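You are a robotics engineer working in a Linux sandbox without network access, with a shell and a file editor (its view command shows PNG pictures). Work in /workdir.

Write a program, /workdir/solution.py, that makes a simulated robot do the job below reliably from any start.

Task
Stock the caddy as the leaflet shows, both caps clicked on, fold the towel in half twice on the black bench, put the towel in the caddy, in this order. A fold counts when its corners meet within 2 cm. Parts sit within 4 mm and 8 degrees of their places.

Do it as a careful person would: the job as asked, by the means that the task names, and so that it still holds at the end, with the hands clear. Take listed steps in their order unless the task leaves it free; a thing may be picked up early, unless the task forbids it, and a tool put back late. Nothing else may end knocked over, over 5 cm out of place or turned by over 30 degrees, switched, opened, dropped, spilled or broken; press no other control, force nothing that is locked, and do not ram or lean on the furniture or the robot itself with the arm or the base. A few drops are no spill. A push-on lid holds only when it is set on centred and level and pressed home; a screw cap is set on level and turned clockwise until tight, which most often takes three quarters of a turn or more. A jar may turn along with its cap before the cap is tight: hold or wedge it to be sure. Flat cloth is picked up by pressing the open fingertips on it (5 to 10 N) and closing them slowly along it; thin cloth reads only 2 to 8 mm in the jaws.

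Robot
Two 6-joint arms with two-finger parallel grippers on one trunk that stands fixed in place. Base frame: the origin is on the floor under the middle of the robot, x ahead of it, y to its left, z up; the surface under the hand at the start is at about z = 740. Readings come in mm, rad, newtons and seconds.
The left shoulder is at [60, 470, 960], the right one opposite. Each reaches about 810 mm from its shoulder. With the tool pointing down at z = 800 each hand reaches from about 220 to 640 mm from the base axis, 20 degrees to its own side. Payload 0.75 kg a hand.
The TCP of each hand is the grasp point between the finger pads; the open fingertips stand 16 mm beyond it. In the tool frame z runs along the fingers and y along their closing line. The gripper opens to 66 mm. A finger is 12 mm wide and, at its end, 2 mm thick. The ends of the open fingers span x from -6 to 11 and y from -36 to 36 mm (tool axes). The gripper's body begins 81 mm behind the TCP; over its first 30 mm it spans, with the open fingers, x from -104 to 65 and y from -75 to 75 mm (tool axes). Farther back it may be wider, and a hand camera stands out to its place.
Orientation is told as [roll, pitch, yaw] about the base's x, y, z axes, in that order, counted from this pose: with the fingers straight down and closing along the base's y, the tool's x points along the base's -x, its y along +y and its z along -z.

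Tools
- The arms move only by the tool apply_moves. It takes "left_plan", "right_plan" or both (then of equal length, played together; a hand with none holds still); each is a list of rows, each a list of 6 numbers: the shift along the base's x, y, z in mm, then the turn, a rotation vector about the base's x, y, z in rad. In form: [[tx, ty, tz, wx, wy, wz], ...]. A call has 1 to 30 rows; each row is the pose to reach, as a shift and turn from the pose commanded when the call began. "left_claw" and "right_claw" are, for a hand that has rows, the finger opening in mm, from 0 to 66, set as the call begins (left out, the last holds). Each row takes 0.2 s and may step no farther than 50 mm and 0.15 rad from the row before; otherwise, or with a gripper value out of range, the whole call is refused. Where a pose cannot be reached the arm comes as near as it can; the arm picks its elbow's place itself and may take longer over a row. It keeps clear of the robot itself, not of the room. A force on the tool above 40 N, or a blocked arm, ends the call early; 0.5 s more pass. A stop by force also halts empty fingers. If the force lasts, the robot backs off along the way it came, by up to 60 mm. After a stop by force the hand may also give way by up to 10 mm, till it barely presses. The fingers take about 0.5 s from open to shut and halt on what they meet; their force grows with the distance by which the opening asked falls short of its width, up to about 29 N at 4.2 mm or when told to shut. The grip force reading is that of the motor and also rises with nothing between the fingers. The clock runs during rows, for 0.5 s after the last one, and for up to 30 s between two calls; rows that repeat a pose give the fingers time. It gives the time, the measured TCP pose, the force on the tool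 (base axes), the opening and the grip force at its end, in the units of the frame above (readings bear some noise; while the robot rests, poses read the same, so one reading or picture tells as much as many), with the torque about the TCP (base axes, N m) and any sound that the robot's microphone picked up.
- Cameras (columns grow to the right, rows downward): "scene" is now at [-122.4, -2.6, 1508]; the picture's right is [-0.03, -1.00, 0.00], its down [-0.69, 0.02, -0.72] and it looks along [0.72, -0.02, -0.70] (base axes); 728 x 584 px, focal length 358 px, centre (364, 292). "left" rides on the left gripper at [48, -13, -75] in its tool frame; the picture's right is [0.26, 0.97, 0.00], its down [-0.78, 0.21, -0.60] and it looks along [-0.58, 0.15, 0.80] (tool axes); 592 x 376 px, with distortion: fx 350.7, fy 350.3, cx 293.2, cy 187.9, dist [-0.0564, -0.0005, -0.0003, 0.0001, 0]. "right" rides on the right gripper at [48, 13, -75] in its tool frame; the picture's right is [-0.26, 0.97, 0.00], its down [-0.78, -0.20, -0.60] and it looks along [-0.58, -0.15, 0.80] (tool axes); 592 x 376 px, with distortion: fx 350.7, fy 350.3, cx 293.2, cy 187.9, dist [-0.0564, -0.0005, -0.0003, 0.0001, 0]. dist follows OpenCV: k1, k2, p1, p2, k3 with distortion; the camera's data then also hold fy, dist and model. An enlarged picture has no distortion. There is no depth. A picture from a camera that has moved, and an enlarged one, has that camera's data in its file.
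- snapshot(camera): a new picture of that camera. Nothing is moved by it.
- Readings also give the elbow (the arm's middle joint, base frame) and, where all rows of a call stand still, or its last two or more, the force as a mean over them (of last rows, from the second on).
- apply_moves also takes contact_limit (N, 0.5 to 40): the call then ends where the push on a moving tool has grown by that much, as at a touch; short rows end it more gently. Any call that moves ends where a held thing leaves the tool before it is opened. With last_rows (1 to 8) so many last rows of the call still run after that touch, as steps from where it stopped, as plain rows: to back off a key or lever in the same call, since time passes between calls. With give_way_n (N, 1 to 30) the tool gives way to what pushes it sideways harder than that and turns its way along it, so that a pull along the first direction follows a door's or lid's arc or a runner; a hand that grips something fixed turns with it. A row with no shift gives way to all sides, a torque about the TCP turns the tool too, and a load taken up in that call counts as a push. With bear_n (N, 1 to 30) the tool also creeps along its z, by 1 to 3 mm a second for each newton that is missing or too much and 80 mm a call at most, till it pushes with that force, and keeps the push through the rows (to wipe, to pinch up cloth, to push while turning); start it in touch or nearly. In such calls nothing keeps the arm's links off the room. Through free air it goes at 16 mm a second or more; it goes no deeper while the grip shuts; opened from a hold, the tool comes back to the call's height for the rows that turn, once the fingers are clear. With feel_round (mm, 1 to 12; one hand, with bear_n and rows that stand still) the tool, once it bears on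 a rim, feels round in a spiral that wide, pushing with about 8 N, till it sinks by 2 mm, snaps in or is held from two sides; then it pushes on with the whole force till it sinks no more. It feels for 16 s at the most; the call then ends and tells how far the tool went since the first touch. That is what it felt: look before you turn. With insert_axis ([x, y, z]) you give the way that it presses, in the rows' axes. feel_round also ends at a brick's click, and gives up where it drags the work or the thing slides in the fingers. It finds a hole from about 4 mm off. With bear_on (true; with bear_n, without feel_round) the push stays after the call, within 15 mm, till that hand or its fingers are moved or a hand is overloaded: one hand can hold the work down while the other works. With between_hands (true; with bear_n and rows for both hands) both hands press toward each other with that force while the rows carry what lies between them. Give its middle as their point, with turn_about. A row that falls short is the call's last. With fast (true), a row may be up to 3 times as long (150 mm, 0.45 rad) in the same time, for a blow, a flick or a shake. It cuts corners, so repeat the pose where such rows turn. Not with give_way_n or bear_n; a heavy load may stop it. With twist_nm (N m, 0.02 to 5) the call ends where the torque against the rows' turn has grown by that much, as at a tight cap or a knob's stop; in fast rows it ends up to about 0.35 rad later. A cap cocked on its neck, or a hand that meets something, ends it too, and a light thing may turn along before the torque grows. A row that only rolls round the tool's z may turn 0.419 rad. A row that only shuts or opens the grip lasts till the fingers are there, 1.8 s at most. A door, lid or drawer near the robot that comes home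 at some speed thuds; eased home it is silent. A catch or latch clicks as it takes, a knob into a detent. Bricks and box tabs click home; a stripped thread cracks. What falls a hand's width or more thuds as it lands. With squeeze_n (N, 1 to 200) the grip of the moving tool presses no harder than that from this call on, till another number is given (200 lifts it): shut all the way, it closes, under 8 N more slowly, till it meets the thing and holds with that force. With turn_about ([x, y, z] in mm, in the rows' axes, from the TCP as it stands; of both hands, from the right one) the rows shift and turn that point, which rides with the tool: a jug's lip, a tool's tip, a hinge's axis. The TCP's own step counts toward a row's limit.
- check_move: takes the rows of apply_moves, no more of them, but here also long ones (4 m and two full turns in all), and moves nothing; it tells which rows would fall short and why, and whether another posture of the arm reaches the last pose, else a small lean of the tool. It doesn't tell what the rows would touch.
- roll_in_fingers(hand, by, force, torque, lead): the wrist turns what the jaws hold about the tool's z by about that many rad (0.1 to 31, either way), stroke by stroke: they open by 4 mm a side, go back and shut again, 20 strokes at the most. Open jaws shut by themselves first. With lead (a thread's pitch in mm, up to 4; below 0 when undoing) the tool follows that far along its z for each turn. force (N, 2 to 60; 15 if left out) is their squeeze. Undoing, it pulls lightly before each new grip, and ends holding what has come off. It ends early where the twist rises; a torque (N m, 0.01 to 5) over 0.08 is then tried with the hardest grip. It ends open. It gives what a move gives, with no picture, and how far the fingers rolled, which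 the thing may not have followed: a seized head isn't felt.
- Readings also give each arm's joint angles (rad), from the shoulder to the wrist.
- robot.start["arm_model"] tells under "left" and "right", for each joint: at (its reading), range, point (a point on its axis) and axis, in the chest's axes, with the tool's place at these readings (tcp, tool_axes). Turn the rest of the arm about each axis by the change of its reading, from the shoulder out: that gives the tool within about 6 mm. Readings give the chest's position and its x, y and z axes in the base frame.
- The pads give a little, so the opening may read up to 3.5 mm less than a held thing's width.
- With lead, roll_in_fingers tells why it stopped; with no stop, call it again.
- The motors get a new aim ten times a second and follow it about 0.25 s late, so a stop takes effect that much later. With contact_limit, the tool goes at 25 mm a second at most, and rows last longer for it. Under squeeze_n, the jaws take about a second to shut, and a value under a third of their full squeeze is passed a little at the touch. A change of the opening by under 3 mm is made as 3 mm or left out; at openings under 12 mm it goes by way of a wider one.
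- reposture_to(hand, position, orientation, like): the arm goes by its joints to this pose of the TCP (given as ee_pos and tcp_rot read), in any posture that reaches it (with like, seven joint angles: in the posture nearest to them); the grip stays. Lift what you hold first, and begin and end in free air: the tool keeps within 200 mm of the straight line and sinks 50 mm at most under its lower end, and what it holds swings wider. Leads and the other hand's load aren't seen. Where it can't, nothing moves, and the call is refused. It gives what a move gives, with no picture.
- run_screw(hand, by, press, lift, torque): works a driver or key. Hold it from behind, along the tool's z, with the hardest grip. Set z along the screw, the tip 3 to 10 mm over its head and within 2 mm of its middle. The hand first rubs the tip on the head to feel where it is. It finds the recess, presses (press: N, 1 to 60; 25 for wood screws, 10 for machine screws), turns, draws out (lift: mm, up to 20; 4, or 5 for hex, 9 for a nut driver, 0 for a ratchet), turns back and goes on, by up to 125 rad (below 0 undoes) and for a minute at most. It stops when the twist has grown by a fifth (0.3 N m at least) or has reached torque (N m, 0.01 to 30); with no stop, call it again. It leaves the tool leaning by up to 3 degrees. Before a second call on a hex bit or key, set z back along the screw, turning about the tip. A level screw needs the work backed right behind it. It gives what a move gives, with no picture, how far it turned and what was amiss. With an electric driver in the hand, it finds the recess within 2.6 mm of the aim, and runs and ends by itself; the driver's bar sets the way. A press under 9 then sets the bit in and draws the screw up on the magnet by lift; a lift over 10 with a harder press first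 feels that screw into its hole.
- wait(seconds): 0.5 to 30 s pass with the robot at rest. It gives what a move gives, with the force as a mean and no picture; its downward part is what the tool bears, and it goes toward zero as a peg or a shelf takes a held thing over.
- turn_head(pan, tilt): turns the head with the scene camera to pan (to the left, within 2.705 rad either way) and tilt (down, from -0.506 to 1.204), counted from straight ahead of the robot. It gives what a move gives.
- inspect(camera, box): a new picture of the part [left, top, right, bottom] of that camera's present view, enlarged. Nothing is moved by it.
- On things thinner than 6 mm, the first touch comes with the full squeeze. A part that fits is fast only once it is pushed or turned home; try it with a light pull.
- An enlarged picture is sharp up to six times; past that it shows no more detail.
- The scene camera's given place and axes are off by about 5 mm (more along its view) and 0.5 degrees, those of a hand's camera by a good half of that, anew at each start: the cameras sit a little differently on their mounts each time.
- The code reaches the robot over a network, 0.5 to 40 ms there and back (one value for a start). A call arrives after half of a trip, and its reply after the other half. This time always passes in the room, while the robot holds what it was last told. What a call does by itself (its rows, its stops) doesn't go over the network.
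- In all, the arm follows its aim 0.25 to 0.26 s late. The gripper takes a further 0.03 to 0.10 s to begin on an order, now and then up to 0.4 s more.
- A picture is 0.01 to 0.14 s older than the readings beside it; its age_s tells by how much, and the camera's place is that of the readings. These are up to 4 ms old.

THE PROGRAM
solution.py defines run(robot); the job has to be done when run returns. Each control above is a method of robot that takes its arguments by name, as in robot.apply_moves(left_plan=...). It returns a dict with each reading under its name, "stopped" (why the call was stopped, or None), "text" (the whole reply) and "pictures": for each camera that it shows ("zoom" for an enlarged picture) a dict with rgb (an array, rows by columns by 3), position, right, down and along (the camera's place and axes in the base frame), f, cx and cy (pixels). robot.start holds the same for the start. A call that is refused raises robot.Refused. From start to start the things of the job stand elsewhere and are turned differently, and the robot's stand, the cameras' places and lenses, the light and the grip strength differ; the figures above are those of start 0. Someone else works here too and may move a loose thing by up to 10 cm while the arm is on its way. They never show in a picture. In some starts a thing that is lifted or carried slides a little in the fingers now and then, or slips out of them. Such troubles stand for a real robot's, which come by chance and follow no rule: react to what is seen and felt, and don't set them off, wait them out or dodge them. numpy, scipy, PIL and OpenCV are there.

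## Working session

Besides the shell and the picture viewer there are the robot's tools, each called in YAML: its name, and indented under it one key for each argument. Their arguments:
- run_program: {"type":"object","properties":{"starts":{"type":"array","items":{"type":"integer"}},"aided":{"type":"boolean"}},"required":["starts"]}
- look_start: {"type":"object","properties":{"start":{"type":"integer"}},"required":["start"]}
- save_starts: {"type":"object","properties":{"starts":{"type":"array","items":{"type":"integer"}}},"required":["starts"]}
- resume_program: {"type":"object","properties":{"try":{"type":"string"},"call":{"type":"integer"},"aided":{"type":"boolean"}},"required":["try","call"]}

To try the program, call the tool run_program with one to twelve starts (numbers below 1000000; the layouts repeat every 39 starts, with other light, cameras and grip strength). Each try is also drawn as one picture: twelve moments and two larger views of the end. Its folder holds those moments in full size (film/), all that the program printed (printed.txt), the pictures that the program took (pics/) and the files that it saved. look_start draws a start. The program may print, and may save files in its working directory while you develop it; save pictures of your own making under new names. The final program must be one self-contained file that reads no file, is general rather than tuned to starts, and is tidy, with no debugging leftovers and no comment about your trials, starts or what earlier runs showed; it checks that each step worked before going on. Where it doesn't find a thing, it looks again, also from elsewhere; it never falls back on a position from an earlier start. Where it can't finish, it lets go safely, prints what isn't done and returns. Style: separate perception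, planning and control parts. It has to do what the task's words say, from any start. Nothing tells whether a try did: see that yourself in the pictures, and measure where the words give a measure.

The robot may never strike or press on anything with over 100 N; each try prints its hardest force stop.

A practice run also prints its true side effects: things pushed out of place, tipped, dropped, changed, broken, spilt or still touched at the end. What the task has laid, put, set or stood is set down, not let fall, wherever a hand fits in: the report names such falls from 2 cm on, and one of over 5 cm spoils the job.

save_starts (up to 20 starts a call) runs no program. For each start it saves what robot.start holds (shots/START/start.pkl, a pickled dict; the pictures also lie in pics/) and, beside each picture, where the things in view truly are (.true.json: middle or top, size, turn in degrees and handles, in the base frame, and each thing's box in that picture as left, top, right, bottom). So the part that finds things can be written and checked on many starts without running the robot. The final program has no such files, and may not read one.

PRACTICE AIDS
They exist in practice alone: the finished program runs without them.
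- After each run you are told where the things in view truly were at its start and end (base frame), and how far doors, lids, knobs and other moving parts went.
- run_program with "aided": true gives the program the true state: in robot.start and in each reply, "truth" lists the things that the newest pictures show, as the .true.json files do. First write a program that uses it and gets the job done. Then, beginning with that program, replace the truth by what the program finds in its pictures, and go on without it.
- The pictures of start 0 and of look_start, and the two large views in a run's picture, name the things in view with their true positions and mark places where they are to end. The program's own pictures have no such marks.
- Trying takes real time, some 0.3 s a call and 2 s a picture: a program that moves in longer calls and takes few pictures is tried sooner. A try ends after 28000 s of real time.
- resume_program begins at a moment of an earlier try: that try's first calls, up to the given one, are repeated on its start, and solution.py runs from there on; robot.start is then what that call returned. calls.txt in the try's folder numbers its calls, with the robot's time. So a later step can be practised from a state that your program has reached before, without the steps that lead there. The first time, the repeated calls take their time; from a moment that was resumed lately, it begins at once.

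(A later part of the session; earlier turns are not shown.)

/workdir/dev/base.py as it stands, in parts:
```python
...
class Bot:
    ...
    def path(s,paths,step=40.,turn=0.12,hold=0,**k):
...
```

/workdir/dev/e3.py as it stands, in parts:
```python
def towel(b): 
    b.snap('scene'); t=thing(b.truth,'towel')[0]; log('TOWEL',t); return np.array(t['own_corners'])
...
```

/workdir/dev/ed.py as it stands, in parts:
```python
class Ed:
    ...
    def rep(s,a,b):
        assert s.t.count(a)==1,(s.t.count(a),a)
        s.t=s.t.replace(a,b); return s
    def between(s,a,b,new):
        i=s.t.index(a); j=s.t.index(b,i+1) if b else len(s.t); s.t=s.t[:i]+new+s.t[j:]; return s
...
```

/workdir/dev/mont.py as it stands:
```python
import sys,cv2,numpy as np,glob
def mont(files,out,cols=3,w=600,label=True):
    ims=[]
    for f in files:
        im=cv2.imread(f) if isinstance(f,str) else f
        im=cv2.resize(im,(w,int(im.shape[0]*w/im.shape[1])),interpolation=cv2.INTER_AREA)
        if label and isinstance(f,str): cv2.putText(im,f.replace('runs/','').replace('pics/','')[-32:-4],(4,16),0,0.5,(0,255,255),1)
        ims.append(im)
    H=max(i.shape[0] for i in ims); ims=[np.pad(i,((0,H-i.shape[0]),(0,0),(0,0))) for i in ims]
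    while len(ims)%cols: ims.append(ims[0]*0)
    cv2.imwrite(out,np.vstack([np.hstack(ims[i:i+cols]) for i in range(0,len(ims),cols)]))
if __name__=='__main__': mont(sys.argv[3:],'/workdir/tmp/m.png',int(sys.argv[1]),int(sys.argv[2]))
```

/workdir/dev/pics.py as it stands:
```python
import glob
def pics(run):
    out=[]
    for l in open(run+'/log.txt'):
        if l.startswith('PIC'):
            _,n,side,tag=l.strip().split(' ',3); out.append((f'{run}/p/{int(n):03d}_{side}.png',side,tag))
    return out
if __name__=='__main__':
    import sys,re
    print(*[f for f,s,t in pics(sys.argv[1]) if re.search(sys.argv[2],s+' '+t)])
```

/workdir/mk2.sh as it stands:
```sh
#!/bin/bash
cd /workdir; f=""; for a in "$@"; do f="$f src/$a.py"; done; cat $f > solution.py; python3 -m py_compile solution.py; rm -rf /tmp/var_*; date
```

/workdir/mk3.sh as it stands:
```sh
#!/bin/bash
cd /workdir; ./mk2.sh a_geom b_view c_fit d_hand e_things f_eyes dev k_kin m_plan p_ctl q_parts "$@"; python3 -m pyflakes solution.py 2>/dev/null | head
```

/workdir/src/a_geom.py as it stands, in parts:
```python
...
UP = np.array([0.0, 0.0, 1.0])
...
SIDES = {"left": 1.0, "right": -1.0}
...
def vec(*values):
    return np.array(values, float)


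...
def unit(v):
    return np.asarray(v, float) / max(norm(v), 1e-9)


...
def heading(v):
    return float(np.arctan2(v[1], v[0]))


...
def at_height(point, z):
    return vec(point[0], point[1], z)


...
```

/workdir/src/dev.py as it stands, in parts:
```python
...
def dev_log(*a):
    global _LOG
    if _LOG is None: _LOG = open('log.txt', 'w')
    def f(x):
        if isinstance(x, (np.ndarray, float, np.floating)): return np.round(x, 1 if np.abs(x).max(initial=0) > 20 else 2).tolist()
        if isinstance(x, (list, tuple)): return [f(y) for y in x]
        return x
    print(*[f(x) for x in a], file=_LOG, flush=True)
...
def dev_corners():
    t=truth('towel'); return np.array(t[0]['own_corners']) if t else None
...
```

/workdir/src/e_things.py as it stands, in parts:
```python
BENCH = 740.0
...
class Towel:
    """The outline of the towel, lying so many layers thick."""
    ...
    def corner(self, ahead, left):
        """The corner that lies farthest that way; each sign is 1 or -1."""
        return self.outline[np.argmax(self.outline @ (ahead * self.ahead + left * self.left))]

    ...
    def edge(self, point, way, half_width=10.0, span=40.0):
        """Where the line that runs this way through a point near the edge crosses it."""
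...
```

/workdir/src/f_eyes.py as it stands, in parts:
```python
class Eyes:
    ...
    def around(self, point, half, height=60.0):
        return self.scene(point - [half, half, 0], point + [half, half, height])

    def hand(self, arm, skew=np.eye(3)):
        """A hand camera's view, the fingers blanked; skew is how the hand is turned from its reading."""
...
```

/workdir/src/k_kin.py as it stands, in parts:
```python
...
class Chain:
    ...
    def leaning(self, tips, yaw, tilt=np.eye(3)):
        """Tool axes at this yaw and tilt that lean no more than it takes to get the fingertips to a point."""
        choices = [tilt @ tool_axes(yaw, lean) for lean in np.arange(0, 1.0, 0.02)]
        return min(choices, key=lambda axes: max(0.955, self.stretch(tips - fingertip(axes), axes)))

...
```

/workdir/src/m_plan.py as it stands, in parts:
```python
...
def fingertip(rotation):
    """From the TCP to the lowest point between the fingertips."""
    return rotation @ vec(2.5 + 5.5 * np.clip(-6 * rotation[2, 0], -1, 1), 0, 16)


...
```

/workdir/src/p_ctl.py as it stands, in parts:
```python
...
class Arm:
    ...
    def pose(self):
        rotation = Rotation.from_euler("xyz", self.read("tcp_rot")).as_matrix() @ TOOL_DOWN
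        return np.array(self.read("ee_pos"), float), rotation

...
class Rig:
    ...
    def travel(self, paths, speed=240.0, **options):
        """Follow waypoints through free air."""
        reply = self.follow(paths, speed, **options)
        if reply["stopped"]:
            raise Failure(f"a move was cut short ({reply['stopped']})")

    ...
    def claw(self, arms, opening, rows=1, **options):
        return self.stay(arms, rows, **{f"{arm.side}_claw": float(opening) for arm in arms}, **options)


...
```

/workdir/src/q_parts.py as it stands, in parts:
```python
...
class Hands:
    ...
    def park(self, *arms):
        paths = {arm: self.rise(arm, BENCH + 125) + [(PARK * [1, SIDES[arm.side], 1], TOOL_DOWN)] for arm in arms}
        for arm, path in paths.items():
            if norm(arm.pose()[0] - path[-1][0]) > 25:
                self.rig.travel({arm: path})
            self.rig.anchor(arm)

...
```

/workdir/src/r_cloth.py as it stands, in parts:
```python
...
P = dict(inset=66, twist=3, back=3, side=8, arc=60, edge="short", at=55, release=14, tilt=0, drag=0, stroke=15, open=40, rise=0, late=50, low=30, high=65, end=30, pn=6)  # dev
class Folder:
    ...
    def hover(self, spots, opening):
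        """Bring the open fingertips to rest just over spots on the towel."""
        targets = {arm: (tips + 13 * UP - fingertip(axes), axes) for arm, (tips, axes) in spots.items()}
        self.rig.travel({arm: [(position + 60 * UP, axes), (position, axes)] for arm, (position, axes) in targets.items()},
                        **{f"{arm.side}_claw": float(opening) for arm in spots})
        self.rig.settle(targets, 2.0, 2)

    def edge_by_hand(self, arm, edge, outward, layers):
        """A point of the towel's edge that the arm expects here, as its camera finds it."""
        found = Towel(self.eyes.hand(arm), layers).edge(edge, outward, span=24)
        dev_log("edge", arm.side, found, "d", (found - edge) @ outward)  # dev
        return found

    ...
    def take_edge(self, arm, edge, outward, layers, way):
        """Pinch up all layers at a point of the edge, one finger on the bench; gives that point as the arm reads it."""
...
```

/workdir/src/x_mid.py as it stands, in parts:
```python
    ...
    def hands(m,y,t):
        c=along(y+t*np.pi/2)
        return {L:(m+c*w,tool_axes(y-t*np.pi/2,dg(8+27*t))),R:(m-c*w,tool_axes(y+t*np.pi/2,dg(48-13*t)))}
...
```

```bash
cd /workdir && cat src/m_plan.py src/q_parts.py
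```

```text
STAND_FRONT, STAND_TOP = 190.0, 835.0
FULL_STRETCH = 0.968


def fingertip(rotation):
    """From the TCP to the lowest point between the fingertips."""
    return rotation @ vec(2.5 + 5.5 * np.clip(-6 * rotation[2, 0], -1, 1), 0, 16)


def hand_points(opening):
    """Points on the fingers, the gripper's body and the cameras, in the tool frame."""
    points = []
    for z in (16, 11, 5, -3, -13, -25, -40, -55, -70):
        back, front = np.interp(z, [-70, -55, 16], [-20, -30, -3]), np.interp(z, [-70, -55, -20, 16], [20, 27, 16, 8])
        for y in (opening / 2, opening / 2 + np.interp(z, [-42, 16], [25, 2])):
            points += [(x, side * y, z) for x in (back, (back + front) / 2, front) for side in (-1, 1)]
    points += [(x, y, -81) for x in (-40, -5, 30) for y in range(-75, 76, 25)]
    points += [(x, y, z) for x, z in ((52, -72), (62, -76), (66, -86), (52, -100), (38, -86)) for y in (-25, 0, 25)]
    points += [(x, y, -88) for x in (-104, -75) for y in (-21, 21)]
    return np.array(points, float)


def part_points(kind, foot):
    return foot + edge_ring(np.zeros(3), kind.solid.radius, 12)[:, :3]


class Obstacles:
    """What stands on the bench, as upright posts."""

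    def __init__(self):
        self.posts = np.zeros((0, 4))

    def add(self, tops, radius):
        tops = np.reshape(tops, (-1, 3))
        self.posts = np.vstack([self.posts, np.c_[tops, np.full(len(tops), radius)]])

    def add_part(self, kind, foot):
        for cloud in kind.solid.clouds:
            self.add(foot + cloud[:, 2].max() * UP, np.linalg.norm(cloud[:, :2], axis=1).max())

    def add_caddy(self, pose):
        self.add(pose(RIM_EDGES[::4, :3]), 6.0)
        self.add(pose([WELL, THICK_PEG, THIN_PEG]), 38.0)
        self.add(pose([at_height(THICK_PEG, 88), at_height(THIN_PEG, 110)]), 20.0)

    def add_towel(self, towel, near):
        spots = at_height(near, towel.top) + grid(64, 64, 0, step=4.0)
        self.add([spot for spot in spots if 2 < towel.depth(spot) < 36], 3.0)

    def shift(self, by):
        self.posts[:, :3] += by

    def clearance(self, points):
        """The least distance of these points from the posts and the robot's stand."""
        middle = points.mean(0)[:2]
        span = np.linalg.norm(points[:, :2] - middle, axis=1).max()
        posts = self.posts[np.linalg.norm(self.posts[:, :2] - middle, axis=1) < span + 70]
        points = points[points[:, 2] < STAND_TOP + 40]
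        aside = np.linalg.norm(points[:, None, :2] - posts[:, :2], axis=2) - posts[:, 3]
        gaps = np.r_[np.c_[aside.ravel(), (points[:, None, 2] - posts[:, 2]).ravel()],
                     points[:, ::2] - [STAND_FRONT, STAND_TOP]]
        return float(np.min(np.linalg.norm(np.maximum(gaps, 0), axis=1) + np.minimum(gaps.max(1), 0), initial=30.0))


class Grasp:
    """How the hand stands to a part that it takes; shift moves the grip off the part's middle."""

    def __init__(self, kind, yaw, lean, shift=0.0):
        self.kind, self.yaw, self.lean, self.shift = kind, yaw, lean, shift
        self.rotation = tool_axes(yaw, lean)
        self.opening = min(66.0, kind.width + 16)
        pad = self.rotation @ vec(2, 0, 9 if kind.solid.height < 30 else 4)
        self.offset = at_height(shift * along(yaw) - pad, kind.tips - fingertip(self.rotation)[2])
        self.near = max(20.0, kind.solid.height + 8 - kind.tips)
        self.hover = max(self.near + 15, 76 - kind.tips)

    def tcp(self, foot, rise=0.0):
        """The TCP at a part with this foot, drawn back along the fingers till it is higher by rise."""
        return foot + self.offset + rise * self.rotation[:, 2] / self.rotation[2, 2]

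    def clearance(self, foot, obstacles):
        hand = hand_points(self.opening) @ self.rotation.T
        body = hand[hand @ self.rotation[:, 2] < -60] + self.offset
        return min(body[:, 2].min() - 6, obstacles.clearance(np.vstack([hand + self.tcp(foot, rise) for rise in (0, 15, 30, 50)])))

    def stretch(self, chain, foot):
        return max(chain.stretch(self.tcp(foot, rise), self.rotation) for rise in (0, self.hover))


def plan_grasps(chain, kind, foot, obstacles, onward, shifts=(0.0,)):
    """Grasps that are in reach and clear, the best first; onward(lean) is a lean's cost for what follows."""
    outward, options = chain.outward(foot), []
    for lean in np.arange(-10, 28) * 0.04:
        for swing in np.radians(np.arange(-105, 106, 7.5)):
            for shift in shifts:
                cost = abs(lean) + onward(lean) + 0.2 * abs(swing) + 0.03 * abs(shift)
                options.append((cost, outward + swing, lean, shift))
    ranked, best = [], np.inf
    for cost, *shape in sorted(options):
        if cost >= best + 0.4 or cost == np.inf:
            break
        grasp = Grasp(kind, *shape)
        stretch = grasp.stretch(chain, foot)
        if stretch < FULL_STRETCH:
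            clearance = grasp.clearance(foot, obstacles)
            if clearance > 2:
                cost += 0.006 * max(0.0, 14 - clearance) ** 2 + 8 * max(0.0, stretch - 0.95)
                ranked.append((cost, len(ranked), grasp))
                best = min(ranked)[0]
    return [grasp for _, _, grasp in sorted(ranked)]


class Relay:
    """The spots on the towel where one hand can leave a part for the other."""

    def __init__(self, giver, taker, towel, obstacles):
        spots = [spot for spot in towel.middle + grid(200, 200, 0, step=12.0) if towel.depth(spot) > 50]
        self.spots = [spot for spot in spots if spot[0] > STAND_FRONT + 90
                      and obstacles.clearance(spot + edge_ring(20 * UP, 45, 10)[:, :3]) > 18]
        if not self.spots:
            raise Failure("there is no room on the towel to pass a part on")
        self.leans = np.array([[arm.chain.least_lean(arm.offset(spot) + 10 * UP) for spot in self.spots]
                               for arm in (giver, taker)]).clip(-1, 2)

    def costs(self, lean):
        giving, taking = self.leans
        return 10 * np.maximum(giving - lean, 0) + 1.3 * np.maximum(taking, 0) + 0.05 * np.maximum(giving - lean, taking)

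    def cost(self, lean):
        return float(self.costs(lean).min())

    def spot(self, lean):
        return self.spots[int(np.argmin(self.costs(lean)))]


def plan_carry(kind, start, goal, obstacles):
    """The lowest level at which a part's foot gets from one place to another.

    start and goal each give the part's foot and the tool's Pose.
    """
    (foot, tool), (end, end_tool) = start, goal
    hand = tool(hand_points(kind.width)) - foot
    swing = turn_of(end_tool.axes @ tool.axes.T)
    lowest = max(foot[2], end[2]) + 18
    for level in np.arange(lowest, BENCH + 140, 10.0):
        shares = np.linspace(0, 1, 2 + int(norm(end - foot) / 15))
        feet = [at_height(foot + share * (end - foot), level) for share in shares]
        if all(obstacles.clearance(np.vstack([part_points(kind, at), hand @ turn(share * swing).T + at])) > 10
               for at, share in zip(feet, shares)):
            return level
    return BENCH + 140


DOWN = [0.0, 0.0, -1.0]
PARK = vec(340, 480, 1030)
HAND_SLACK = (0.04, 8, 6)


class Held:
    """A part in the jaws: its kind, its pose in the tool frame, and how much too high the arm read it."""

    def __init__(self, kind, pose, bias):
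        self.kind, self.pose, self.bias = kind, pose, bias

    def tcp(self, foot, rotation):
        return foot - rotation @ self.pose.origin

    def upright(self, rotation):
        """These tool axes, tilted so that the part stands upright."""
        return turn_between(rotation @ self.pose.axes[:, 2], UP) @ rotation


class Hands:
    """Taking parts up and setting them down, guided by the hand cameras."""

    def __init__(self, rig, eyes):
        self.rig, self.eyes = rig, eyes

    def rise(self, arm, level):
        """Waypoints that lift the fingertips to a level, if they are below it."""
        position, rotation = arm.pose()
        short = level - (position + fingertip(rotation))[2]
        if short <= 0:
            return []
        position = position + short * UP
        slack = max(0.0, arm.chain.stretch(position, rotation) - 0.96) * arm.chain.length
        return [(position - slack * along(arm.chain.outward(position)), rotation)]

    def park(self, *arms):
        paths = {arm: self.rise(arm, BENCH + 125) + [(PARK * [1, SIDES[arm.side], 1], TOOL_DOWN)] for arm in arms}
        for arm, path in paths.items():
            if norm(arm.pose()[0] - path[-1][0]) > 25:
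                self.rig.travel({arm: path})
            self.rig.anchor(arm)

    def go_over(self, arm, position, rotation, level, **options):
        """Go to a pose from above, the fingertips at this level or higher on the way."""
        over = at_height(position, max(position[2], level - fingertip(rotation)[2]))
        self.rig.travel({arm: self.rise(arm, level) + [(over, rotation), (position, rotation)]}, **options)

    def choose(self, arm, grasps, foot):
        """The first grasp that the robot can take up without meeting itself."""
        for grasp in grasps[:12]:
            poses = [(grasp.tcp(foot, rise), grasp.rotation) for rise in (grasp.hover, 0)]
            if foot[0] > STAND_FRONT + 130 or self.rig.can_reach(arm, poses):
                return grasp
        raise Failure("there is no clear way to grip it")

    def look(self, arm, bare):
        """The hand camera's view; for a part on the bare bench, without the towel, which may hide some of it."""
        view = self.eyes.hand(arm)
        if bare:
            hide_towel(view)
        return view

    def sight(self, arm, kind, foot, bare):
        sighting = fit_part(self.look(arm, bare), kind, Pose(foot), (20, 20, 4), HAND_SLACK)
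        dev_part("sight", arm, sighting, foot)  # dev
        if not sighting.sure:
            raise Failure(f"the {kind.name} is not where it was")
        return sighting.foot

    def find_below(self, arm, kind, foot, bare):
        """The foot of the part nearest to where it is expected."""
        view = self.look(arm, bare)
        guesses = [foot] + [other.foot for other in find_parts(view, kind, lambda point: foot[2])]
        for guess in sorted(guesses, key=lambda guess: norm(guess - foot)):
            sighting = fit_part(view, kind, Pose(guess), (24, 24, 4), HAND_SLACK)
            dev_part("below", arm, sighting, foot)  # dev
            if sighting.sure and norm(sighting.foot - foot) < 130:
                return at_height(sighting.foot, foot[2] + np.clip(sighting.foot[2] - foot[2], -3, 3))
        raise Failure(f"the {kind.name} is not where it was")

    def reach_for(self, arm, part, plan, level):
        """Bring the open hand to rest just over a part, following it if it is moved."""
        kind, seen, foot = part.kind, part.foot, arm.offset(part.foot)
        for _ in range(5):
            planned = foot
            grasp = self.choose(arm, plan(seen, foot), foot)
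            dev_log("grasp", arm.side, kind.name, seen, "yaw", grasp.yaw, "lean", grasp.lean, "shift", grasp.shift)  # dev
            self.go_over(arm, grasp.tcp(foot, grasp.hover), grasp.rotation, level, **{f"{arm.side}_claw": grasp.opening})
            foot = self.find_below(arm, kind, foot, part.on_bench)
            for _ in range(6):
                if norm(foot - planned) > 32 or grasp.stretch(arm.chain, foot) > FULL_STRETCH + 0.002:
                    break
                self.rig.travel({arm: [(grasp.tcp(foot, grasp.near), grasp.rotation)]}, 120)
                self.rig.settle({arm: (grasp.tcp(foot, grasp.near), grasp.rotation)}, 2.5, 2)
                before, foot = foot, self.find_below(arm, kind, foot, part.on_bench)
                if norm((foot - before)[:2]) < 3.5:
                    return grasp, foot
            if norm(foot - planned) > 32:
                seen = seen + (foot - planned) * [1, 1, 0]
        raise Failure(f"the {kind.name} does not keep still")

    def grip(self, arm, part, plan, level):
        """Shut the fingers on a part; plan(foot as seen, foot as read) gives the grasps to choose from."""
        kind = part.kind
        grasp, foot = self.reach_for(arm, part, plan, level)
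        for _ in range(3):
            self.rig.travel({arm: [(grasp.tcp(foot), grasp.rotation)]}, 80)
            self.rig.settle({arm: (grasp.tcp(foot), grasp.rotation)}, 2.0, 1)
            self.rig.relax(arm)
            foot = self.sight(arm, kind, foot, part.on_bench)
            miss = grasp.tcp(foot) - arm.pose()[0]
            dev_log("miss", miss)  # dev
            if norm(miss) > 14:
                raise Failure(f"the {kind.name} moved away from the fingers")
            if norm(miss[:2]) < 3 and abs(miss[2]) < 2:
                break
        if abs(grasp.lean) < 0.35 and part.by_scene:
            arm.offset.learn(part.foot, foot)
        self.rig.claw([arm], 0, squeeze_n=200)
        if not -9 < arm.opening - kind.width < 4:
            self.rig.claw([arm], grasp.opening)
            raise Failure(f"the fingers did not close on the {kind.name}")
        in_hand = Pose(*arm.pose()).inverse() @ Pose(foot)
        arm.held = Held(kind, in_hand.shifted([0, -in_hand(kind.tips * UP)[1], 0]), foot[2] - part.foot[2])
        return grasp

    def check_hold(self, arm, view):
        """See how the part now sits in the jaws."""
        held = arm.held
        if arm.opening < held.kind.width - 12:
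            raise Failure(f"the {held.kind.name} slipped from the fingers")
        sighting = fit_part(view, held.kind, view.tool @ held.pose, (8, 2, 10), (0.06, 4, 4))
        dev_held(arm, view, sighting)  # dev
        if sighting.sure:
            held.pose = view.tool.inverse() @ sighting.pose
        return view.tool @ held.pose

    def carry(self, arm, goal, rotation, obstacles):
        """Lift the held part and carry it, as low as may be, to over a goal."""
        held, tool = arm.held, Pose(*arm.pose())
        foot = tool(held.pose.origin)
        level = plan_carry(held.kind, (foot, tool), (goal, Pose(held.tcp(goal, rotation), rotation)), obstacles)
        dev_log("carry at", level - BENCH)  # dev
        self.rig.travel({arm: [(held.tcp(at_height(foot, level), tool.axes), tool.axes),
                               (held.tcp(at_height(goal, level), rotation), rotation)]}, 180)

    def set_down(self, arm, spot, rotation):
        """Stand the held part on the spot below, without pressing on it, and let go; gives where it stands."""
        held = arm.held
        self.check_hold(arm, self.eyes.hand(arm))
        if (Pose(*arm.pose()) @ held.pose).tilt > 0.12:
            rotation = held.upright(rotation)
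        level = spot[2] + held.bias + np.median([1.0] + arm.sinking)
        for rise, speed in ((held.kind.gap + 7, 100), (held.kind.gap, 40)):
            self.rig.travel({arm: [(held.tcp(at_height(spot, level + rise), rotation), rotation)]}, speed)
        self.rig.relax(arm)
        dev_log("drop from", dev_near(held.kind, spot), arm.sinking)  # dev
        stood = self.let_go(arm)
< truncated lines 312-391 >
...e, p.foot, p.quality)])  # dev

    def pick_out(self, kind):
        """The part of this kind to take next, seen from close; and that view."""
        likely = sorted((part for part in self.parts if part.kind is kind), key=lambda part: self.arm.chain.least_lean(part.foot))
        for rough in likely + [other for other in self.candidates[kind][:5] if other not in likely]:
            view = self.eyes.around(rough.foot, 85)
            part = fit_part(view, kind, rough.pose, (10, 10, 0), (0.01, 8, 0.1))
            dev_part("scene", None, part, rough.foot)  # dev
            if not part.sure and -30 < self.towel.depth(part.foot) < 25:
                bare = copy.deepcopy(view)
                hide_towel(bare)
                part = fit_part(bare, kind, rough.pose, (10, 10, 0), (0.01, 8, 0.1))
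                dev_part("scene, bare", None, part, rough.foot)  # dev
            if part.sure or part.quality > 0.35:
                self.parts = [other for other in self.parts if other is not rough]
                return part, view
        part = self.search(kind)
        return part, self.eyes.around(part.foot, 85)

    def search(self, kind):
        """Look over the bench for a part with the hand cameras."""
        for arm in (self.helper, self.arm):
            for x, y in ((270, 420), (290, 190), (470, 420), (450, 170), (600, 330)):
                position = vec(x, y * SIDES[arm.side], BENCH + 230)
                rotation = tool_axes(arm.chain.outward(position), max(0.0, arm.chain.least_lean(position)))
                self.hands.go_over(arm, position, rotation, BENCH + 200, **{f"{arm.side}_claw": 66.0})
                view = self.eyes.hand(arm)
                self.hide_filled(view, self.caddy_by_arm())
                for part in find_parts(view, kind, self.ground):
                    dev_part("search", arm, part, part.foot)  # dev
                    if part.quality > 0.5:
                        self.hands.park(arm)
                        part.pose, part.by_scene = part.pose.shifted(part.foot - arm.offset(part.foot)), False
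                        return part
            self.hands.park(arm)
        raise Failure(f"the {kind.name} is not to be seen")

    def obstacles(self):
        obstacles = Obstacles()
        obstacles.add_caddy(self.caddy)
        for part in self.parts:
            obstacles.add_part(part.kind, part.foot)
        return obstacles

    def planner(self, arm, kind, onward, towel, shifts=(0.0,)):
        def plan(seen, foot):
            obstacles = self.obstacles()
            if seen[2] < towel.top - 3:
                obstacles.add_towel(towel, seen)
            obstacles.shift(foot - seen)
            return plan_grasps(arm.chain, kind, foot, obstacles, onward, shifts)
        return plan

    # ---- bringing a part within reach

    def is_covered(self, part, view):
        """Whether the towel's edge lies on a part."""
        if not part.on_bench or part.kind.solid.height > 30 or self.towel.depth(part.foot) < -45:
            return False
        top = part.foot + edge_ring(part.kind.solid.height * UP, part.kind.solid.radius - 4, 36)[:, :3]
        return view.sample(towel_tint(view), view.project(top)[:, None]).sum() > 1.5

    def uncover(self, part, view):
        """Draw a part out from under the towel's edge."""
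        arm = min(self.rig.arms.values(), key=lambda arm: arm.chain.least_lean(part.foot))
        edge = Towel(view, base=part.foot[2] + part.kind.solid.height)
        plan = self.planner(arm, part.kind, lambda lean: 0.0, edge, (0, -7, 7, -12, 12, -16, 16, -20, 20))
        obstacles, solid = self.obstacles(), part.kind.solid
        ways = [along(angle) for angle in np.radians(np.arange(0, 360, 15))]
        way = max(ways, key=lambda way: min(-self.towel.depth(part.foot + 55 * way) - solid.radius,
                                            obstacles.clearance(part_points(part.kind, part.foot + 55 * way))))
        free = min(ways, key=lambda way: edge.depth(part.foot + solid.radius * way))
        grasp, foot = self.hands.reach_for(arm, part, plan, BENCH + 76)
        over = foot + (7 if solid.core else 10) * free + (solid.height + 10) * UP - fingertip(grasp.rotation)
        down = over - (20 if solid.core else 14) * UP
        self.rig.travel({arm: [(over + 8 * UP, grasp.rotation)]}, 60, **{f"{arm.side}_claw": 0.0})
        self.rig.settle({arm: (over, grasp.rotation)})
        self.rig.travel({arm: [(down, grasp.rotation), (down + (55 + solid.core / 2) * way, grasp.rotation)]}, 40)
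        self.hands.park(arm)

    def pass_on(self, part):
        """The far hand stands the part on the towel, where the other one can take it."""
        arm = self.helper
        onward = Relay(arm, self.arm, self.towel, self.obstacles()).cost
        grasp = self.hands.grip(arm, part, self.planner(arm, part.kind, onward, self.towel), BENCH + 76)
        relay = Relay(arm, self.arm, self.towel, self.obstacles())
        spot = relay.spot(grasp.lean)
        goal = at_height(arm.offset(spot), spot[2])
        rotation = tool_axes(arm.chain.outward(goal), grasp.lean)
        dev_log("relay", goal, "lean", grasp.lean)  # dev
        self.hands.carry(arm, goal, rotation, self.obstacles())
        stood = self.hands.set_down(arm, goal, rotation)
        self.hands.park(arm)
        if stood is not None and abs(grasp.lean) < 0.35:
            seen = fit_part(self.eyes.around(spot, 85), part.kind, Pose(spot), (24, 24, 0), (0.01, 8, 0.1))
            dev_part("scene", None, seen, spot)  # dev
            if seen.sure:
                arm.offset.learn(seen.foot, stood)

    # ---- putting a part on its seat

    def inspect(self):
        """Look at the caddy with the empty hand, to learn how that hand is turned and where it reads the caddy."""
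        arm = self.arm
        guess = self.caddy_by_arm()
        for back, height in ((70, 148), (45, 175), (100, 165)):
            position = guess(at_height(THICK_PEG - [back, 0, 0], height))
            rotation = tool_axes(arm.chain.outward(position), max(0.1, arm.chain.least_lean(position)))
            self.hands.go_over(arm, position, rotation, BENCH + 125, **{f"{arm.side}_claw": 66.0})
            view = self.eyes.hand(arm)
            sighting = refit_caddy(view, self.filled, guess)
            dev_caddy("hand caddy", sighting, guess)  # dev
            if sighting.share > 0.72:
                break
        else:
            raise Failure("the hand camera does not make out the caddy")
        self.skew = turn(heading(self.caddy.axes[:, 0]) * UP) @ sighting.pose.axes.T
        self.caddy_read, self.caddy_then = sighting.pose.turned(self.skew, view.tool.origin), self.caddy
        arm.offset.learn(self.caddy.origin, self.caddy_read.origin)
        dev_log("skew", np.degrees(turn_of(self.skew)), "caddy", self.caddy_read.origin)  # dev
        self.hands.park(arm)

    def track_caddy(self):
        """Follow the caddy with the scene camera, past the hand."""
        view = self.eyes.around(self.caddy(38 * along(0)), 230, 100)
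        for span in (12, 110):
            sighting = fit_caddy(view, self.filled, self.caddy, THICK_PEG / 4, span, (0.002, 0.05, 10, 0.1))
            dev_caddy("track", sighting)  # dev
            if sighting.share > 0.58 and sighting.contrast > 0.65:
                self.caddy = sighting.pose
                return

    def caddy_by_arm(self):
        """The caddy's pose in the stocking arm's readings."""
        if self.caddy_read is None:
            return Pose(self.arm.offset(self.caddy.origin), self.caddy.axes)
        shift = self.caddy(THICK_PEG) - self.caddy_then(THICK_PEG)
        swing = wrap(heading(self.caddy.axes[:, 0]) - heading(self.caddy_then.axes[:, 0]))
        if norm(shift[:2]) < 2 and abs(swing) < 0.015:
            return self.caddy_read
        return self.caddy_read.turned(turn(swing * UP), self.caddy_read(THICK_PEG)).shifted(shift * [1, 1, 0])

    def aim_at(self, seat, caddy, height, rotation):
        """The pose, as the arm reads it, that holds the part upright at this height over its seat."""
        rotation = self.arm.held.upright(rotation)
        return self.arm.held.tcp(caddy(at_height(seat.foot, height)), rotation), self.skew.T @ rotation

    def line_up(self, seat, rotation):
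        """Bring the held part over its seat by the hand camera; gives the caddy's pose."""
        arm, caddy = self.arm, self.caddy_by_arm()
        for attempt in range(4):
            target = self.aim_at(seat, caddy, seat.top + 7, rotation)
            self.rig.travel({arm: [target]}, 100)
            self.rig.settle({arm: target}, 1.0, 3)
            view = self.eyes.hand(arm, self.skew)
            part = self.hands.check_hold(arm, view)
            hide_part(view, seat.kind, part)
            sighting = fit_caddy(view, self.filled, caddy, at_height(seat.foot, seat.top), 8, (0.004, 0.02, 4, 1.5))
            dev_caddy("above", sighting, caddy)  # dev
            if sighting.share > 0.72:
                caddy = sighting.pose
            miss = caddy.inverse()(part.origin) - seat.foot
            dev_log("line up miss", miss, "tilt", np.degrees(part.tilt)); dev_true(seat)  # dev
            if norm(miss[:2]) < 1.3 and part.tilt < 0.04:
                break
        return caddy

    def lower(self, seat, caddy, rotation):
        """Slide the part down onto its seat, feeling for the way where it catches; tells whether it got there."""
        arm = self.arm
        for height in sorted({max(seat.foot[2] - 1, seat.top - depth) for depth in (9, 17, 99)}, reverse=True):
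            position, axes = self.aim_at(seat, caddy, height, rotation)
            if position[2] > arm.pose()[0][2]:
                continue
            self.rig.move(arm, position, axes, speed=50)
            lag = arm.pose()[0] - position
            dev_log("lower", height, "lag", lag)  # dev
            if lag[2] > 5.5:
                before = arm.pose()[0]
                self.rig.stay([arm], 4, bear_n=8, insert_axis=DOWN, feel_round=5)
                if before[2] - arm.pose()[0][2] < 1.5:
                    return False
                caddy = caddy.shifted((arm.pose()[0] - position) * [1, 1, 0])
        return True

    def click_on(self, seat, caddy, rotation):
        """Set a cap on its stud and press it home; tells whether it clicked."""
        said = self.rig.move(self.arm, *self.aim_at(seat, caddy, seat.top, rotation), speed=40)["text"]
        for force, width in ((16, 5), (24, 4)):
            if "snap" not in said:
                height = self.arm.pose()[0][2]
                said = self.rig.stay([self.arm], 4, bear_n=force, insert_axis=DOWN, feel_round=width)["text"]
                if self.arm.pose()[0][2] > height - 2:
                    break
        if "snap" in said:
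            self.clicked.add(seat)
        return seat in self.clicked

    def press_home(self, seat):
        """Press a cap that lies on its stud with the shut fingers."""
        arm = self.arm
        top = self.caddy_by_arm()(seat.foot + CAP.solid.height * UP)
        rotation = tool_axes(arm.chain.outward(top), max(0.0, arm.chain.least_lean(top + 30 * UP)))
        over = top - fingertip(rotation) + 10 * UP
        self.hands.go_over(arm, over, rotation, BENCH + 135, **{f"{arm.side}_claw": 0.0})
        self.rig.settle({arm: (over, rotation)})
        self.rig.stay([arm], 12, bear_n=22, insert_axis=DOWN)
        self.hands.park(arm)

    def put_in(self, seat, part):
        arm = self.arm
        place = self.caddy(at_height(seat.foot, seat.top + 15))
        least = max(arm.chain.least_lean(place), arm.chain.least_lean(self.caddy(seat.foot) + 15 * UP)) + 0.06
        plan = self.planner(arm, seat.kind, lambda lean: 0.0 if lean >= least else np.inf, self.towel)
        grasp = self.hands.grip(arm, part, plan, BENCH + (76 if part.foot[1] * SIDES[arm.side] < 150 else 125))
        rotation = tool_axes(arm.chain.outward(place), grasp.lean)
        before = self.caddy_by_arm()(at_height(seat.foot - [85, 0, 0], RIM))
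        self.hands.carry(arm, before, rotation, self.obstacles())
        self.hands.check_hold(arm, self.eyes.hand(arm))
        self.track_caddy()
        before = self.caddy_by_arm()(at_height(seat.foot - [70, 0, 0], seat.top + 16))
        self.rig.travel({arm: [(arm.held.tcp(before, rotation), rotation),
                               self.aim_at(seat, self.caddy_by_arm(), seat.top + 16, rotation)]}, 150)
        self.tried.add(seat)
        for _ in range(3):
            if (self.click_on if seat.kind is CAP else self.lower)(seat, self.line_up(seat, rotation), rotation):
                break
            position, axes = arm.pose()
            self.rig.travel({arm: [(at_height(position, self.aim_at(seat, self.caddy_by_arm(), seat.top + 16, rotation)[0][2]), axes)]}, 60)
            self.rig.anchor(arm)
            self.track_caddy()
        else:
            raise Failure(f"the {seat.kind.name} does not go on")
        self.hands.let_go(arm, self.skew)
        dev_true(seat)  # dev

    def is_seated(self, seat):
        foot = self.caddy(seat.foot)
        sighting = fit_part(self.eyes.around(foot, 70, 80), seat.kind, Pose(foot), (2, 2, 10), (0.03, 1.5, 4))
        miss = sighting.foot - foot
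        dev_log("RES seated", seat.kind.name[:3], miss, np.degrees(sighting.pose.tilt), sighting.share, sighting.contrast)  # dev
        return sighting.quality > 0.2 and norm(miss[:2]) < 6 and abs(miss[2]) < 6

    def put_aside(self, arm):
        """Stand a part that is still held where it can be taken again."""
        if arm.opening < arm.held.kind.width - 12:
            arm.held = None
            return
        position, rotation = arm.pose()
        lean = float(np.arccos(-rotation[2, 2]))
        if arm is self.arm and norm((position - self.caddy(THICK_PEG))[:2]) < 160:
            spot = self.caddy(vec(20, 0, TRAY_FLOOR))
            self.caddy_read = None
        else:
            spot = Relay(arm, self.arm, self.towel, self.obstacles()).spot(lean)
        goal = at_height(arm.offset(spot), spot[2])
        rotation = tool_axes(arm.chain.outward(goal), lean)
        self.hands.carry(arm, goal, rotation, self.obstacles())
        self.hands.set_down(arm, goal, rotation)

    def advance(self, seat):
        """One step toward filling a seat."""
        self.survey()
        if self.caddy_read is None:
            self.inspect()
        if seat in self.tried and self.is_seated(seat):
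            if seat.kind is CAP and seat not in self.clicked:
                self.press_home(seat)
                self.clicked.add(seat)
            else:
                self.filled.append(seat)
            return
        self.clicked.discard(seat)
        part, view = self.pick_out(seat.kind)
        if self.is_covered(part, view):
            self.uncover(part, view)
        elif self.arm.chain.least_lean(part.foot + 10 * UP) > 0.55:
            self.pass_on(part)
        else:
            self.put_in(seat, part)
```

```bash
cd /workdir && sed -n 150,245p src/q_parts.py; cat dev/ed.py; cat dev/common.py; cat tmp/cf.py | head -40
```

```text
        self.check_hold(arm, self.eyes.hand(arm))
        if (Pose(*arm.pose()) @ held.pose).tilt > 0.12:
            rotation = held.upright(rotation)
        level = spot[2] + held.bias + np.median([1.0] + arm.sinking)
        for rise, speed in ((held.kind.gap + 7, 100), (held.kind.gap, 40)):
            self.rig.travel({arm: [(held.tcp(at_height(spot, level + rise), rotation), rotation)]}, speed)
        self.rig.relax(arm)
        dev_log("drop from", dev_near(held.kind, spot), arm.sinking)  # dev
        stood = self.let_go(arm)
        if stood is not None:
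            arm.sinking.append(stood[2] - spot[2] - held.bias)
        return stood

    def let_go(self, arm, skew=np.eye(3)):
        """Open the fingers, centre them about the part and draw them off it; gives where it stands."""
        held, arm.held = arm.held, None
        kind = held.kind
        position, rotation = arm.pose()
        guess = Pose(position + skew @ rotation @ held.pose.origin)
        self.rig.claw([arm], min(66, kind.width + 16))
        view = self.eyes.hand(arm, skew)
        sighting = fit_part(view, kind, guess, (8, 8, 6), HAND_SLACK)
        dev_part("let go", arm, sighting, guess.origin)  # dev
        foot = sighting.foot if sighting.sure else guess.origin
        position = view.tool.origin + view.tool.axes[:, 1] * view.tool.inverse()(foot + kind.tips * UP)[1]
        back = rotation[:, 2] / rotation[2, 2] * 0.5 + UP * 0.5
        clear = foot[2] + kind.solid.height + 12 - (position + fingertip(rotation))[2]
        self.rig.travel({arm: [(position + 2 * UP, rotation), (position + max(clear, 15) * back, rotation)]}, 80)
        self.rig.anchor(arm)
        return foot if sighting.sure else None


class Stocker:
    """Fills the caddy's seats."""

    def __init__(self, rig, eyes, hands):
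        self.rig, self.eyes, self.hands = rig, eyes, hands
        self.filled, self.tried, self.clicked = [], set(), set()
        self.caddy = self.towel = self.arm = self.helper = None
        self.parts = []
        self.skew = None
        self.caddy_read = self.caddy_then = None

    # ---- looking over the bench

    def bench_view(self):
        return self.eyes.scene(vec(STAND_FRONT, -600, BENCH), vec(860, 600, BENCH + 60))

    def find_caddy(self, view):
        """The caddy's pose as the scene camera sees it."""
        guesses = guess_caddy(view)
        if guesses:
            close = self.eyes.around(guesses[0](38 * along(0)), 190, 100)
            guesses = guess_caddy(close) + [self.caddy] * (self.caddy is not None)
            best = max((fit_caddy(close, self.filled, guess, THICK_PEG / 4, 24, (0.002, 0.06, 10, 0.1))
                        for guess in guesses), key=lambda sighting: sighting.quality, default=None)
            dev_caddy("scene caddy", best)  # dev
            if best and best.quality > 0.5:
                return best.pose
        raise Failure("the caddy is not to be seen")

    def ground(self, point):
        """The height that a part at this point stands on; None where no part can be."""
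        x, y, _ = self.caddy.inverse()(point)
        if min(arm.chain.least_lean(point) for arm in self.rig.arms.values()) > 1.15 or point[0] < STAND_FRONT:
            return None
        if abs(x) < TRAY_HALF[0] and abs(y) < TRAY_HALF[1]:
            return BENCH + TRAY_FLOOR
        if 0 < x < 200 and abs(y) < 108:
            return BENCH + RIM
        if x > 270 and abs(y) < 300:
            return None
        return self.towel.top if self.towel.depth(point) > 20 else BENCH

    def hide_filled(self, view, caddy):
        for seat in self.filled:
            hide_part(view, seat.kind, Pose(caddy(seat.foot)))

    def survey(self):
        """Find the caddy, the towel and the loose parts."""
        self.hands.park(*self.rig.arms.values())
        view = self.bench_view()
        self.towel, self.caddy = Towel(view), self.find_caddy(view)
        self.arm, self.helper = sorted(self.rig.arms.values(), key=lambda arm: norm(arm.chain.shoulder - self.caddy.origin))
        self.hide_filled(view, self.caddy)
        wanted = [seat.kind for seat in LEAFLET if seat not in self.filled]
        self.candidates = {kind: find_parts(view, kind, self.ground) for kind in set(wanted)}
        self.parts = [part for kind, found in self.candidates.items() for part in found[:wanted.count(kind)]]
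        dev_log("survey", *[x for p in self.parts for x in (p.kind.name, p.foot, p.quality)])  # dev

    def pick_out(self, kind):
        """The part of this kind to take next, seen from close; and that view."""
        likely = sorted((part for part in self.parts if part.kind is kind), key=lambda part: self.arm.chain.least_lean(part.foot))
        for rough in likely + [other for other in self.candidates[kind][:5] if other not in likely]:
            view = self.eyes.around(rough.foot, 85)
            part = fit_part(view, kind, rough.pose, (10, 10, 0), (0.01, 8, 0.1))
class Ed:
    def __init__(s,name): s.f=f'/workdir/src/{name}.py'; s.t=open(s.f).read()
    def rep(s,a,b):
        assert s.t.count(a)==1,(s.t.count(a),a)
        s.t=s.t.replace(a,b); return s
    def between(s,a,b,new):
        i=s.t.index(a); j=s.t.index(b,i+1) if b else len(s.t); s.t=s.t[:i]+new+s.t[j:]; return s
    def __enter__(s): return s
    def __exit__(s,t,*a):
        if t is None: open(s.f,'w').write(s.t)
import sys,json,glob,re,pickle,time
sys.path.insert(0,'/workdir/dev')
from mont import mont
from pics import pics
import numpy as np,cv2
np.set_printoptions(precision=2,suppress=True,linewidth=200)
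def src(*names):
    g={}
    for n in names: exec(compile(open(f'/workdir/src/{n}.py').read(),n,'exec'),g)
    g.setdefault('dev_log',lambda *a:None)
    return g
def load(f):
    d=json.load(open(f[:-4]+'.json')); d['rgb']=cv2.imread(f)[:,:,::-1].copy(); return d
def dots(v,P,im=None,col=(0,255,255),sc=2,px=False):
    if im is None: im=cv2.resize(np.clip(v.rgb[:,:,::-1]*1.3,0,255).astype(np.uint8),None,fx=sc,fy=sc,interpolation=cv2.INTER_CUBIC)
    for u in (P if px else v.project(P)):
        if abs(u).max()<3000: cv2.circle(im,(int((u[0]*sc-.5)*16),int((u[1]*sc-.5)*16)),24,col,-1,cv2.LINE_AA,4)
    return im
def toolpose(g,d,s=None):
    s=s or d['camera']; rd=d['readings']; return g['Pose'](rd[s+'_ee_pos'],g['Rotation'].from_euler('xyz',rd[s+'_tcp_rot']).as_matrix()@g['TOOL_DOWN']),rd[s+'_opening']
_cal={}
def hview(g,f):
    run=f.split('/p/')[0]; d=load(f); s=d['camera']; st=int(run.split('start')[1].split('_')[0])
    if (run,s) not in _cal:
        try: S=pickle.load(open(f'/workdir/shots/{st}/start.pkl','rb')); bal=g['grey_balance'](S['pictures'][s])
        except Exception: bal=g['grey_balance'](d)
        m=None
        if s!='scene':
            for f2,side,tag in pics(run):
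                if side==s and m is None: d2=load(f2); m=g['find_mount'](g['View'](d2),*toolpose(g,d2))
        _cal[run,s]=bal,m
    bal,m=_cal[run,s]; v=g['View'](d,bal)
    if s!='scene':
        T,op=toolpose(g,d); fix=T@m.inverse()@T.inverse(); v.eye,v.axes=fix(v.eye),fix.axes@v.axes; g['hide_fingers'](v,T,op); v.tool=T
    v.d=d; v.file=f
    return v
import sys; sys.path.insert(0,'dev')
from common import *
G=src('a_geom','b_view','c_fit','d_hand','e_things'); globals().update(G)
def hv(f,mount=None):
    d=load(f); s=d['camera']; run=f.split('/p/')[0]; st=int(run.split('start')[1].split('_')[0])
    S=pickle.load(open(f'shots/{st}/start.pkl','rb')); v=View(d,grey_balance(S['pictures'][s])); T,op=toolpose(G,d)
    m=find_mount(View(load(sorted(glob.glob(run+f'/p/*{s}.png'))[0])),*toolpose(G,load(sorted(glob.glob(run+f'/p/*{s}.png'))[0])))
    fix=T@m.inverse()@T.inverse(); v.eye,v.axes=fix(v.eye),fix.axes@v.axes; hide_fingers(v,T,op); v.tool=T; v.d=d; return v
if __name__=='__main__':
  ims=[]
  for f,g in [('runs/027_start10/p/017_right.png',(408,-409)),('runs/027_start23/p/017_right.png',(411,-384))]:
    v=hv(f); s=fit_caddy(v,[],Pose([*g,740]),THICK_PEG,36,(.06,.06,12,8)); print(s.foot,s.share)
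    ims.append(dots(v,s.pose(caddy_edges(s.pose.inverse()(v.eye),[])[:,:3])))
  mont(ims,'tmp/m.png',2,950)
```

```bash
cd /workdir && cat > tmp/e1.py <<'EOF'
import sys; sys.path.insert(0,'/workdir/dev')
from ed import Ed
with Ed('r_cloth') as e:
    e.between('P = dict(','\n\n\nclass Folder','P = dict(off=0, y=150, station=70, twist=0, back=8, side=7, arc=65, late=52, low=30, at=62, release=26, tilt=-15, stroke=15, open=40, rise=0, high=65, end=30, pn=6)  # dev')
    e.rep('''    def pinch(self, spots''','''    def corrections(self, edges, layers):
        """Hover over edges, each a point, its outward direction and the hand's yaw; tells how far off they are."""
        self.hover({arm: (point, arm.chain.leaning(point, yaw)) for arm, (point, _, yaw) in edges.items()}, 54)
        return {arm: (self.edge_by_hand(arm, point, outward, layers) - point) * [1, 1, 0]
                for arm, (point, outward, _) in edges.items()}

    def pinch(self, spots''')
    e.rep('''        dev_log("pressed", *[arm.pose()[0] + fingertip(axes) - tips for arm, (tips, axes) in spots.items()])  # dev''',
          '''        dev_log("pressed", *[arm.pose()[0] + fingertip(axes) - tips for arm, (tips, axes) in spots.items()]); self.pe = [arm.pose()[0] + fingertip(axes) - tips for arm, (tips, axes) in spots.items()]  # dev''')
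    e.between('        self.rig.claw(arms, opening, 2)','        self.hands.park(*arms)','''        self.rig.claw(arms, opening, 2)
        steps = [rise * UP] * (rise > 0) + [sweep * outward + rise * UP, (sweep + 12) * outward + 25 * UP]
        self.rig.travel({arm: [(arm.pose()[0] + step, arm.pose()[1]) for step in steps] for arm in arms}, 110)
        self.rig.travel({arm: [(arm.pose()[0] + 35 * UP, arm.pose()[1])] for arm in arms}, 110,
                        **{f"{arm.side}_claw": 60.0 for arm in arms})
''')
    e.between('        crest = vec(','        self.hover(spots, RIDGE','''        crest = vec(max(370.0, front + 20), P["y"], BENCH + 12)
        inward = {arm: -SIDES[arm.side] * towel.left for arm in arms}
        handy = 1 if towel.middle[0] < 413 else -1
        hems = {arm: towel.edge(towel.corner(handy, SIDES[arm.side]) + 30 * inward[arm], handy * towel.ahead) for arm in arms}
        shifts = self.corrections({arm: (arm.offset(hems[arm]), handy * towel.ahead, heading(inward[arm])) for arm in arms}, 1)
        dev_log("RES sh", *[round(s[0], 1) for s in shifts.values()])  # dev
        edges, spots, paths = {}, {}, {}
        for arm in arms:
            side = SIDES[arm.side]
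            middle = towel.edge((towel.corner(1, side) + towel.corner(-1, side)) / 2, -inward[arm])
            edges[arm] = middle + arm.offset(hems[arm]) - hems[arm] + shifts[arm] + P["off"] * towel.ahead
            tips = at_height(edges[arm] + 16 * inward[arm], towel.top + 1)
            spots[arm] = tips, arm.chain.leaning(tips, heading(inward[arm]))
''')
    e.between('        left = unit(strip.corner(1, 1)','        position, axes = arm.pose()\n        start, end','''        creases = [strip.edge(strip.corner(-1, side) - 45 * side * strip.left, -strip.ahead) for side in (1, -1)]
        left = unit(creases[0] - creases[1])
        ahead = np.cross(left, UP)
        moving, lying = (strip.edge(crease + 45 * side * left + P["station"] * ahead, side * left)
                         for crease, side in zip(creases, (1, -1)))

        def sounded(crease, end):
            shift = self.corrections({arm: (arm.offset(crease), -ahead, heading(ahead))}, 2)[arm]
            dev_log("RES sh", round(shift[0], 1))  # dev
            return end + arm.offset(crease) - crease + shift

        goal = sounded(creases[1], lying)
        tips = at_height(goal + 20 * left, strip.top)
        landing = arm.chain.leaning(at_height(tips + 45 * left, BENCH + 30), heading(ahead) + np.radians(P["twist"]))
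        self.hover({arm: (tips, arm.chain.leaning(tips, heading(ahead)))}, way.opening)
        goal = self.edge_by_hand(arm, goal, -left, 2)
        self.take_edge(arm, sounded(creases[0], moving), left, 2, way)
        rest = Towel(self.eyes.around(lying, 130, 10), 2)
        moved = rest.edge(lying, -left, 20) - lying + rest.edge(creases[1], -ahead) - creases[1]
        b0 = dev_corners()[1]  # dev
''')
    e.rep('''        self.rig.travel({arm: [(position + 60 * UP, axes), (position, axes)] for arm, (position, axes) in targets.items()},
''','''        paths = {}
        for arm, (position, axes) in targets.items():
            here, now = arm.pose()
            paths[arm] = [(here + max(0.0, position[2] + 25 - here[2]) * UP, now),
                          (position + np.clip(here[2] - position[2], 25, 60) * UP, axes), (position, axes)]
        self.rig.travel(paths,
''')
    e.rep('''self.eyes.hand(arm); dev_log("PICL", self.rig.calls); b1 = dev_corners()[1]  # dev''','''b1 = b0  # dev''')
    e.rep('''dev_log("RES slide", (b1 - b0)[1], (dev_corners()[1] - b1)[1], "err", err[:2].round())''','''dev_log("RES mv", moved[:2].round(), "sl", (dev_corners()[1] - b1)[:2].round(), "pe", self.pe[0][:2].round(), "le", err[:2].round())''')
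EOF
python3 tmp/e1.py
cat > src/x_v.py <<'EOF'
B={}
S=[(46,28,-15),(50,28,-15),(54,28,-15),(58,28,-15),(46,28,-25),(50,28,-25),(54,28,-25),(58,28,-25),(50,34,-15),(54,34,-15),(50,22,-20),(54,22,-20)]
O=[0,3,-3,6,-6,9]
VARS=[{'off':O[i%6],'STACK.reach':r,'STACK.sweep':s,'tilt':t} for i,(r,s,t) in enumerate(S)]
EOF
./mk3.sh r_cloth x_v x_j x_k; rm -rf /tmp/var_k; grep -n "def in_plain_sight" -A12 src/c_fit.py
```

```text
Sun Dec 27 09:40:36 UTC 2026
51:def in_plain_sight(view, pixels):
52-    return view.shows(pixels) & (view.sample(view.hidden, pixels[:, None])[:, 0] < 0.01)
53-
54-
55-def find_edges(view, pixels, normals, width, likeness=None):
56-    """The best edge within so many pixels along each normal, and whether there is one.
57-
58-    With a likeness map, edges count more where it falls off along the normal.
59-    """
60-    steps = np.arange(-width - 1, width + 1.01, 0.5)
61-    line = pixels[:, None] + steps[:, None] * normals[:, None]
62-    aside = np.arange(-2, 3)[:, None] * (normals[:, ::-1] * [1, -1])[:, None, None]
63-    tones = view.sample(view.tones, line[:, :, None] + aside).mean(2)
```

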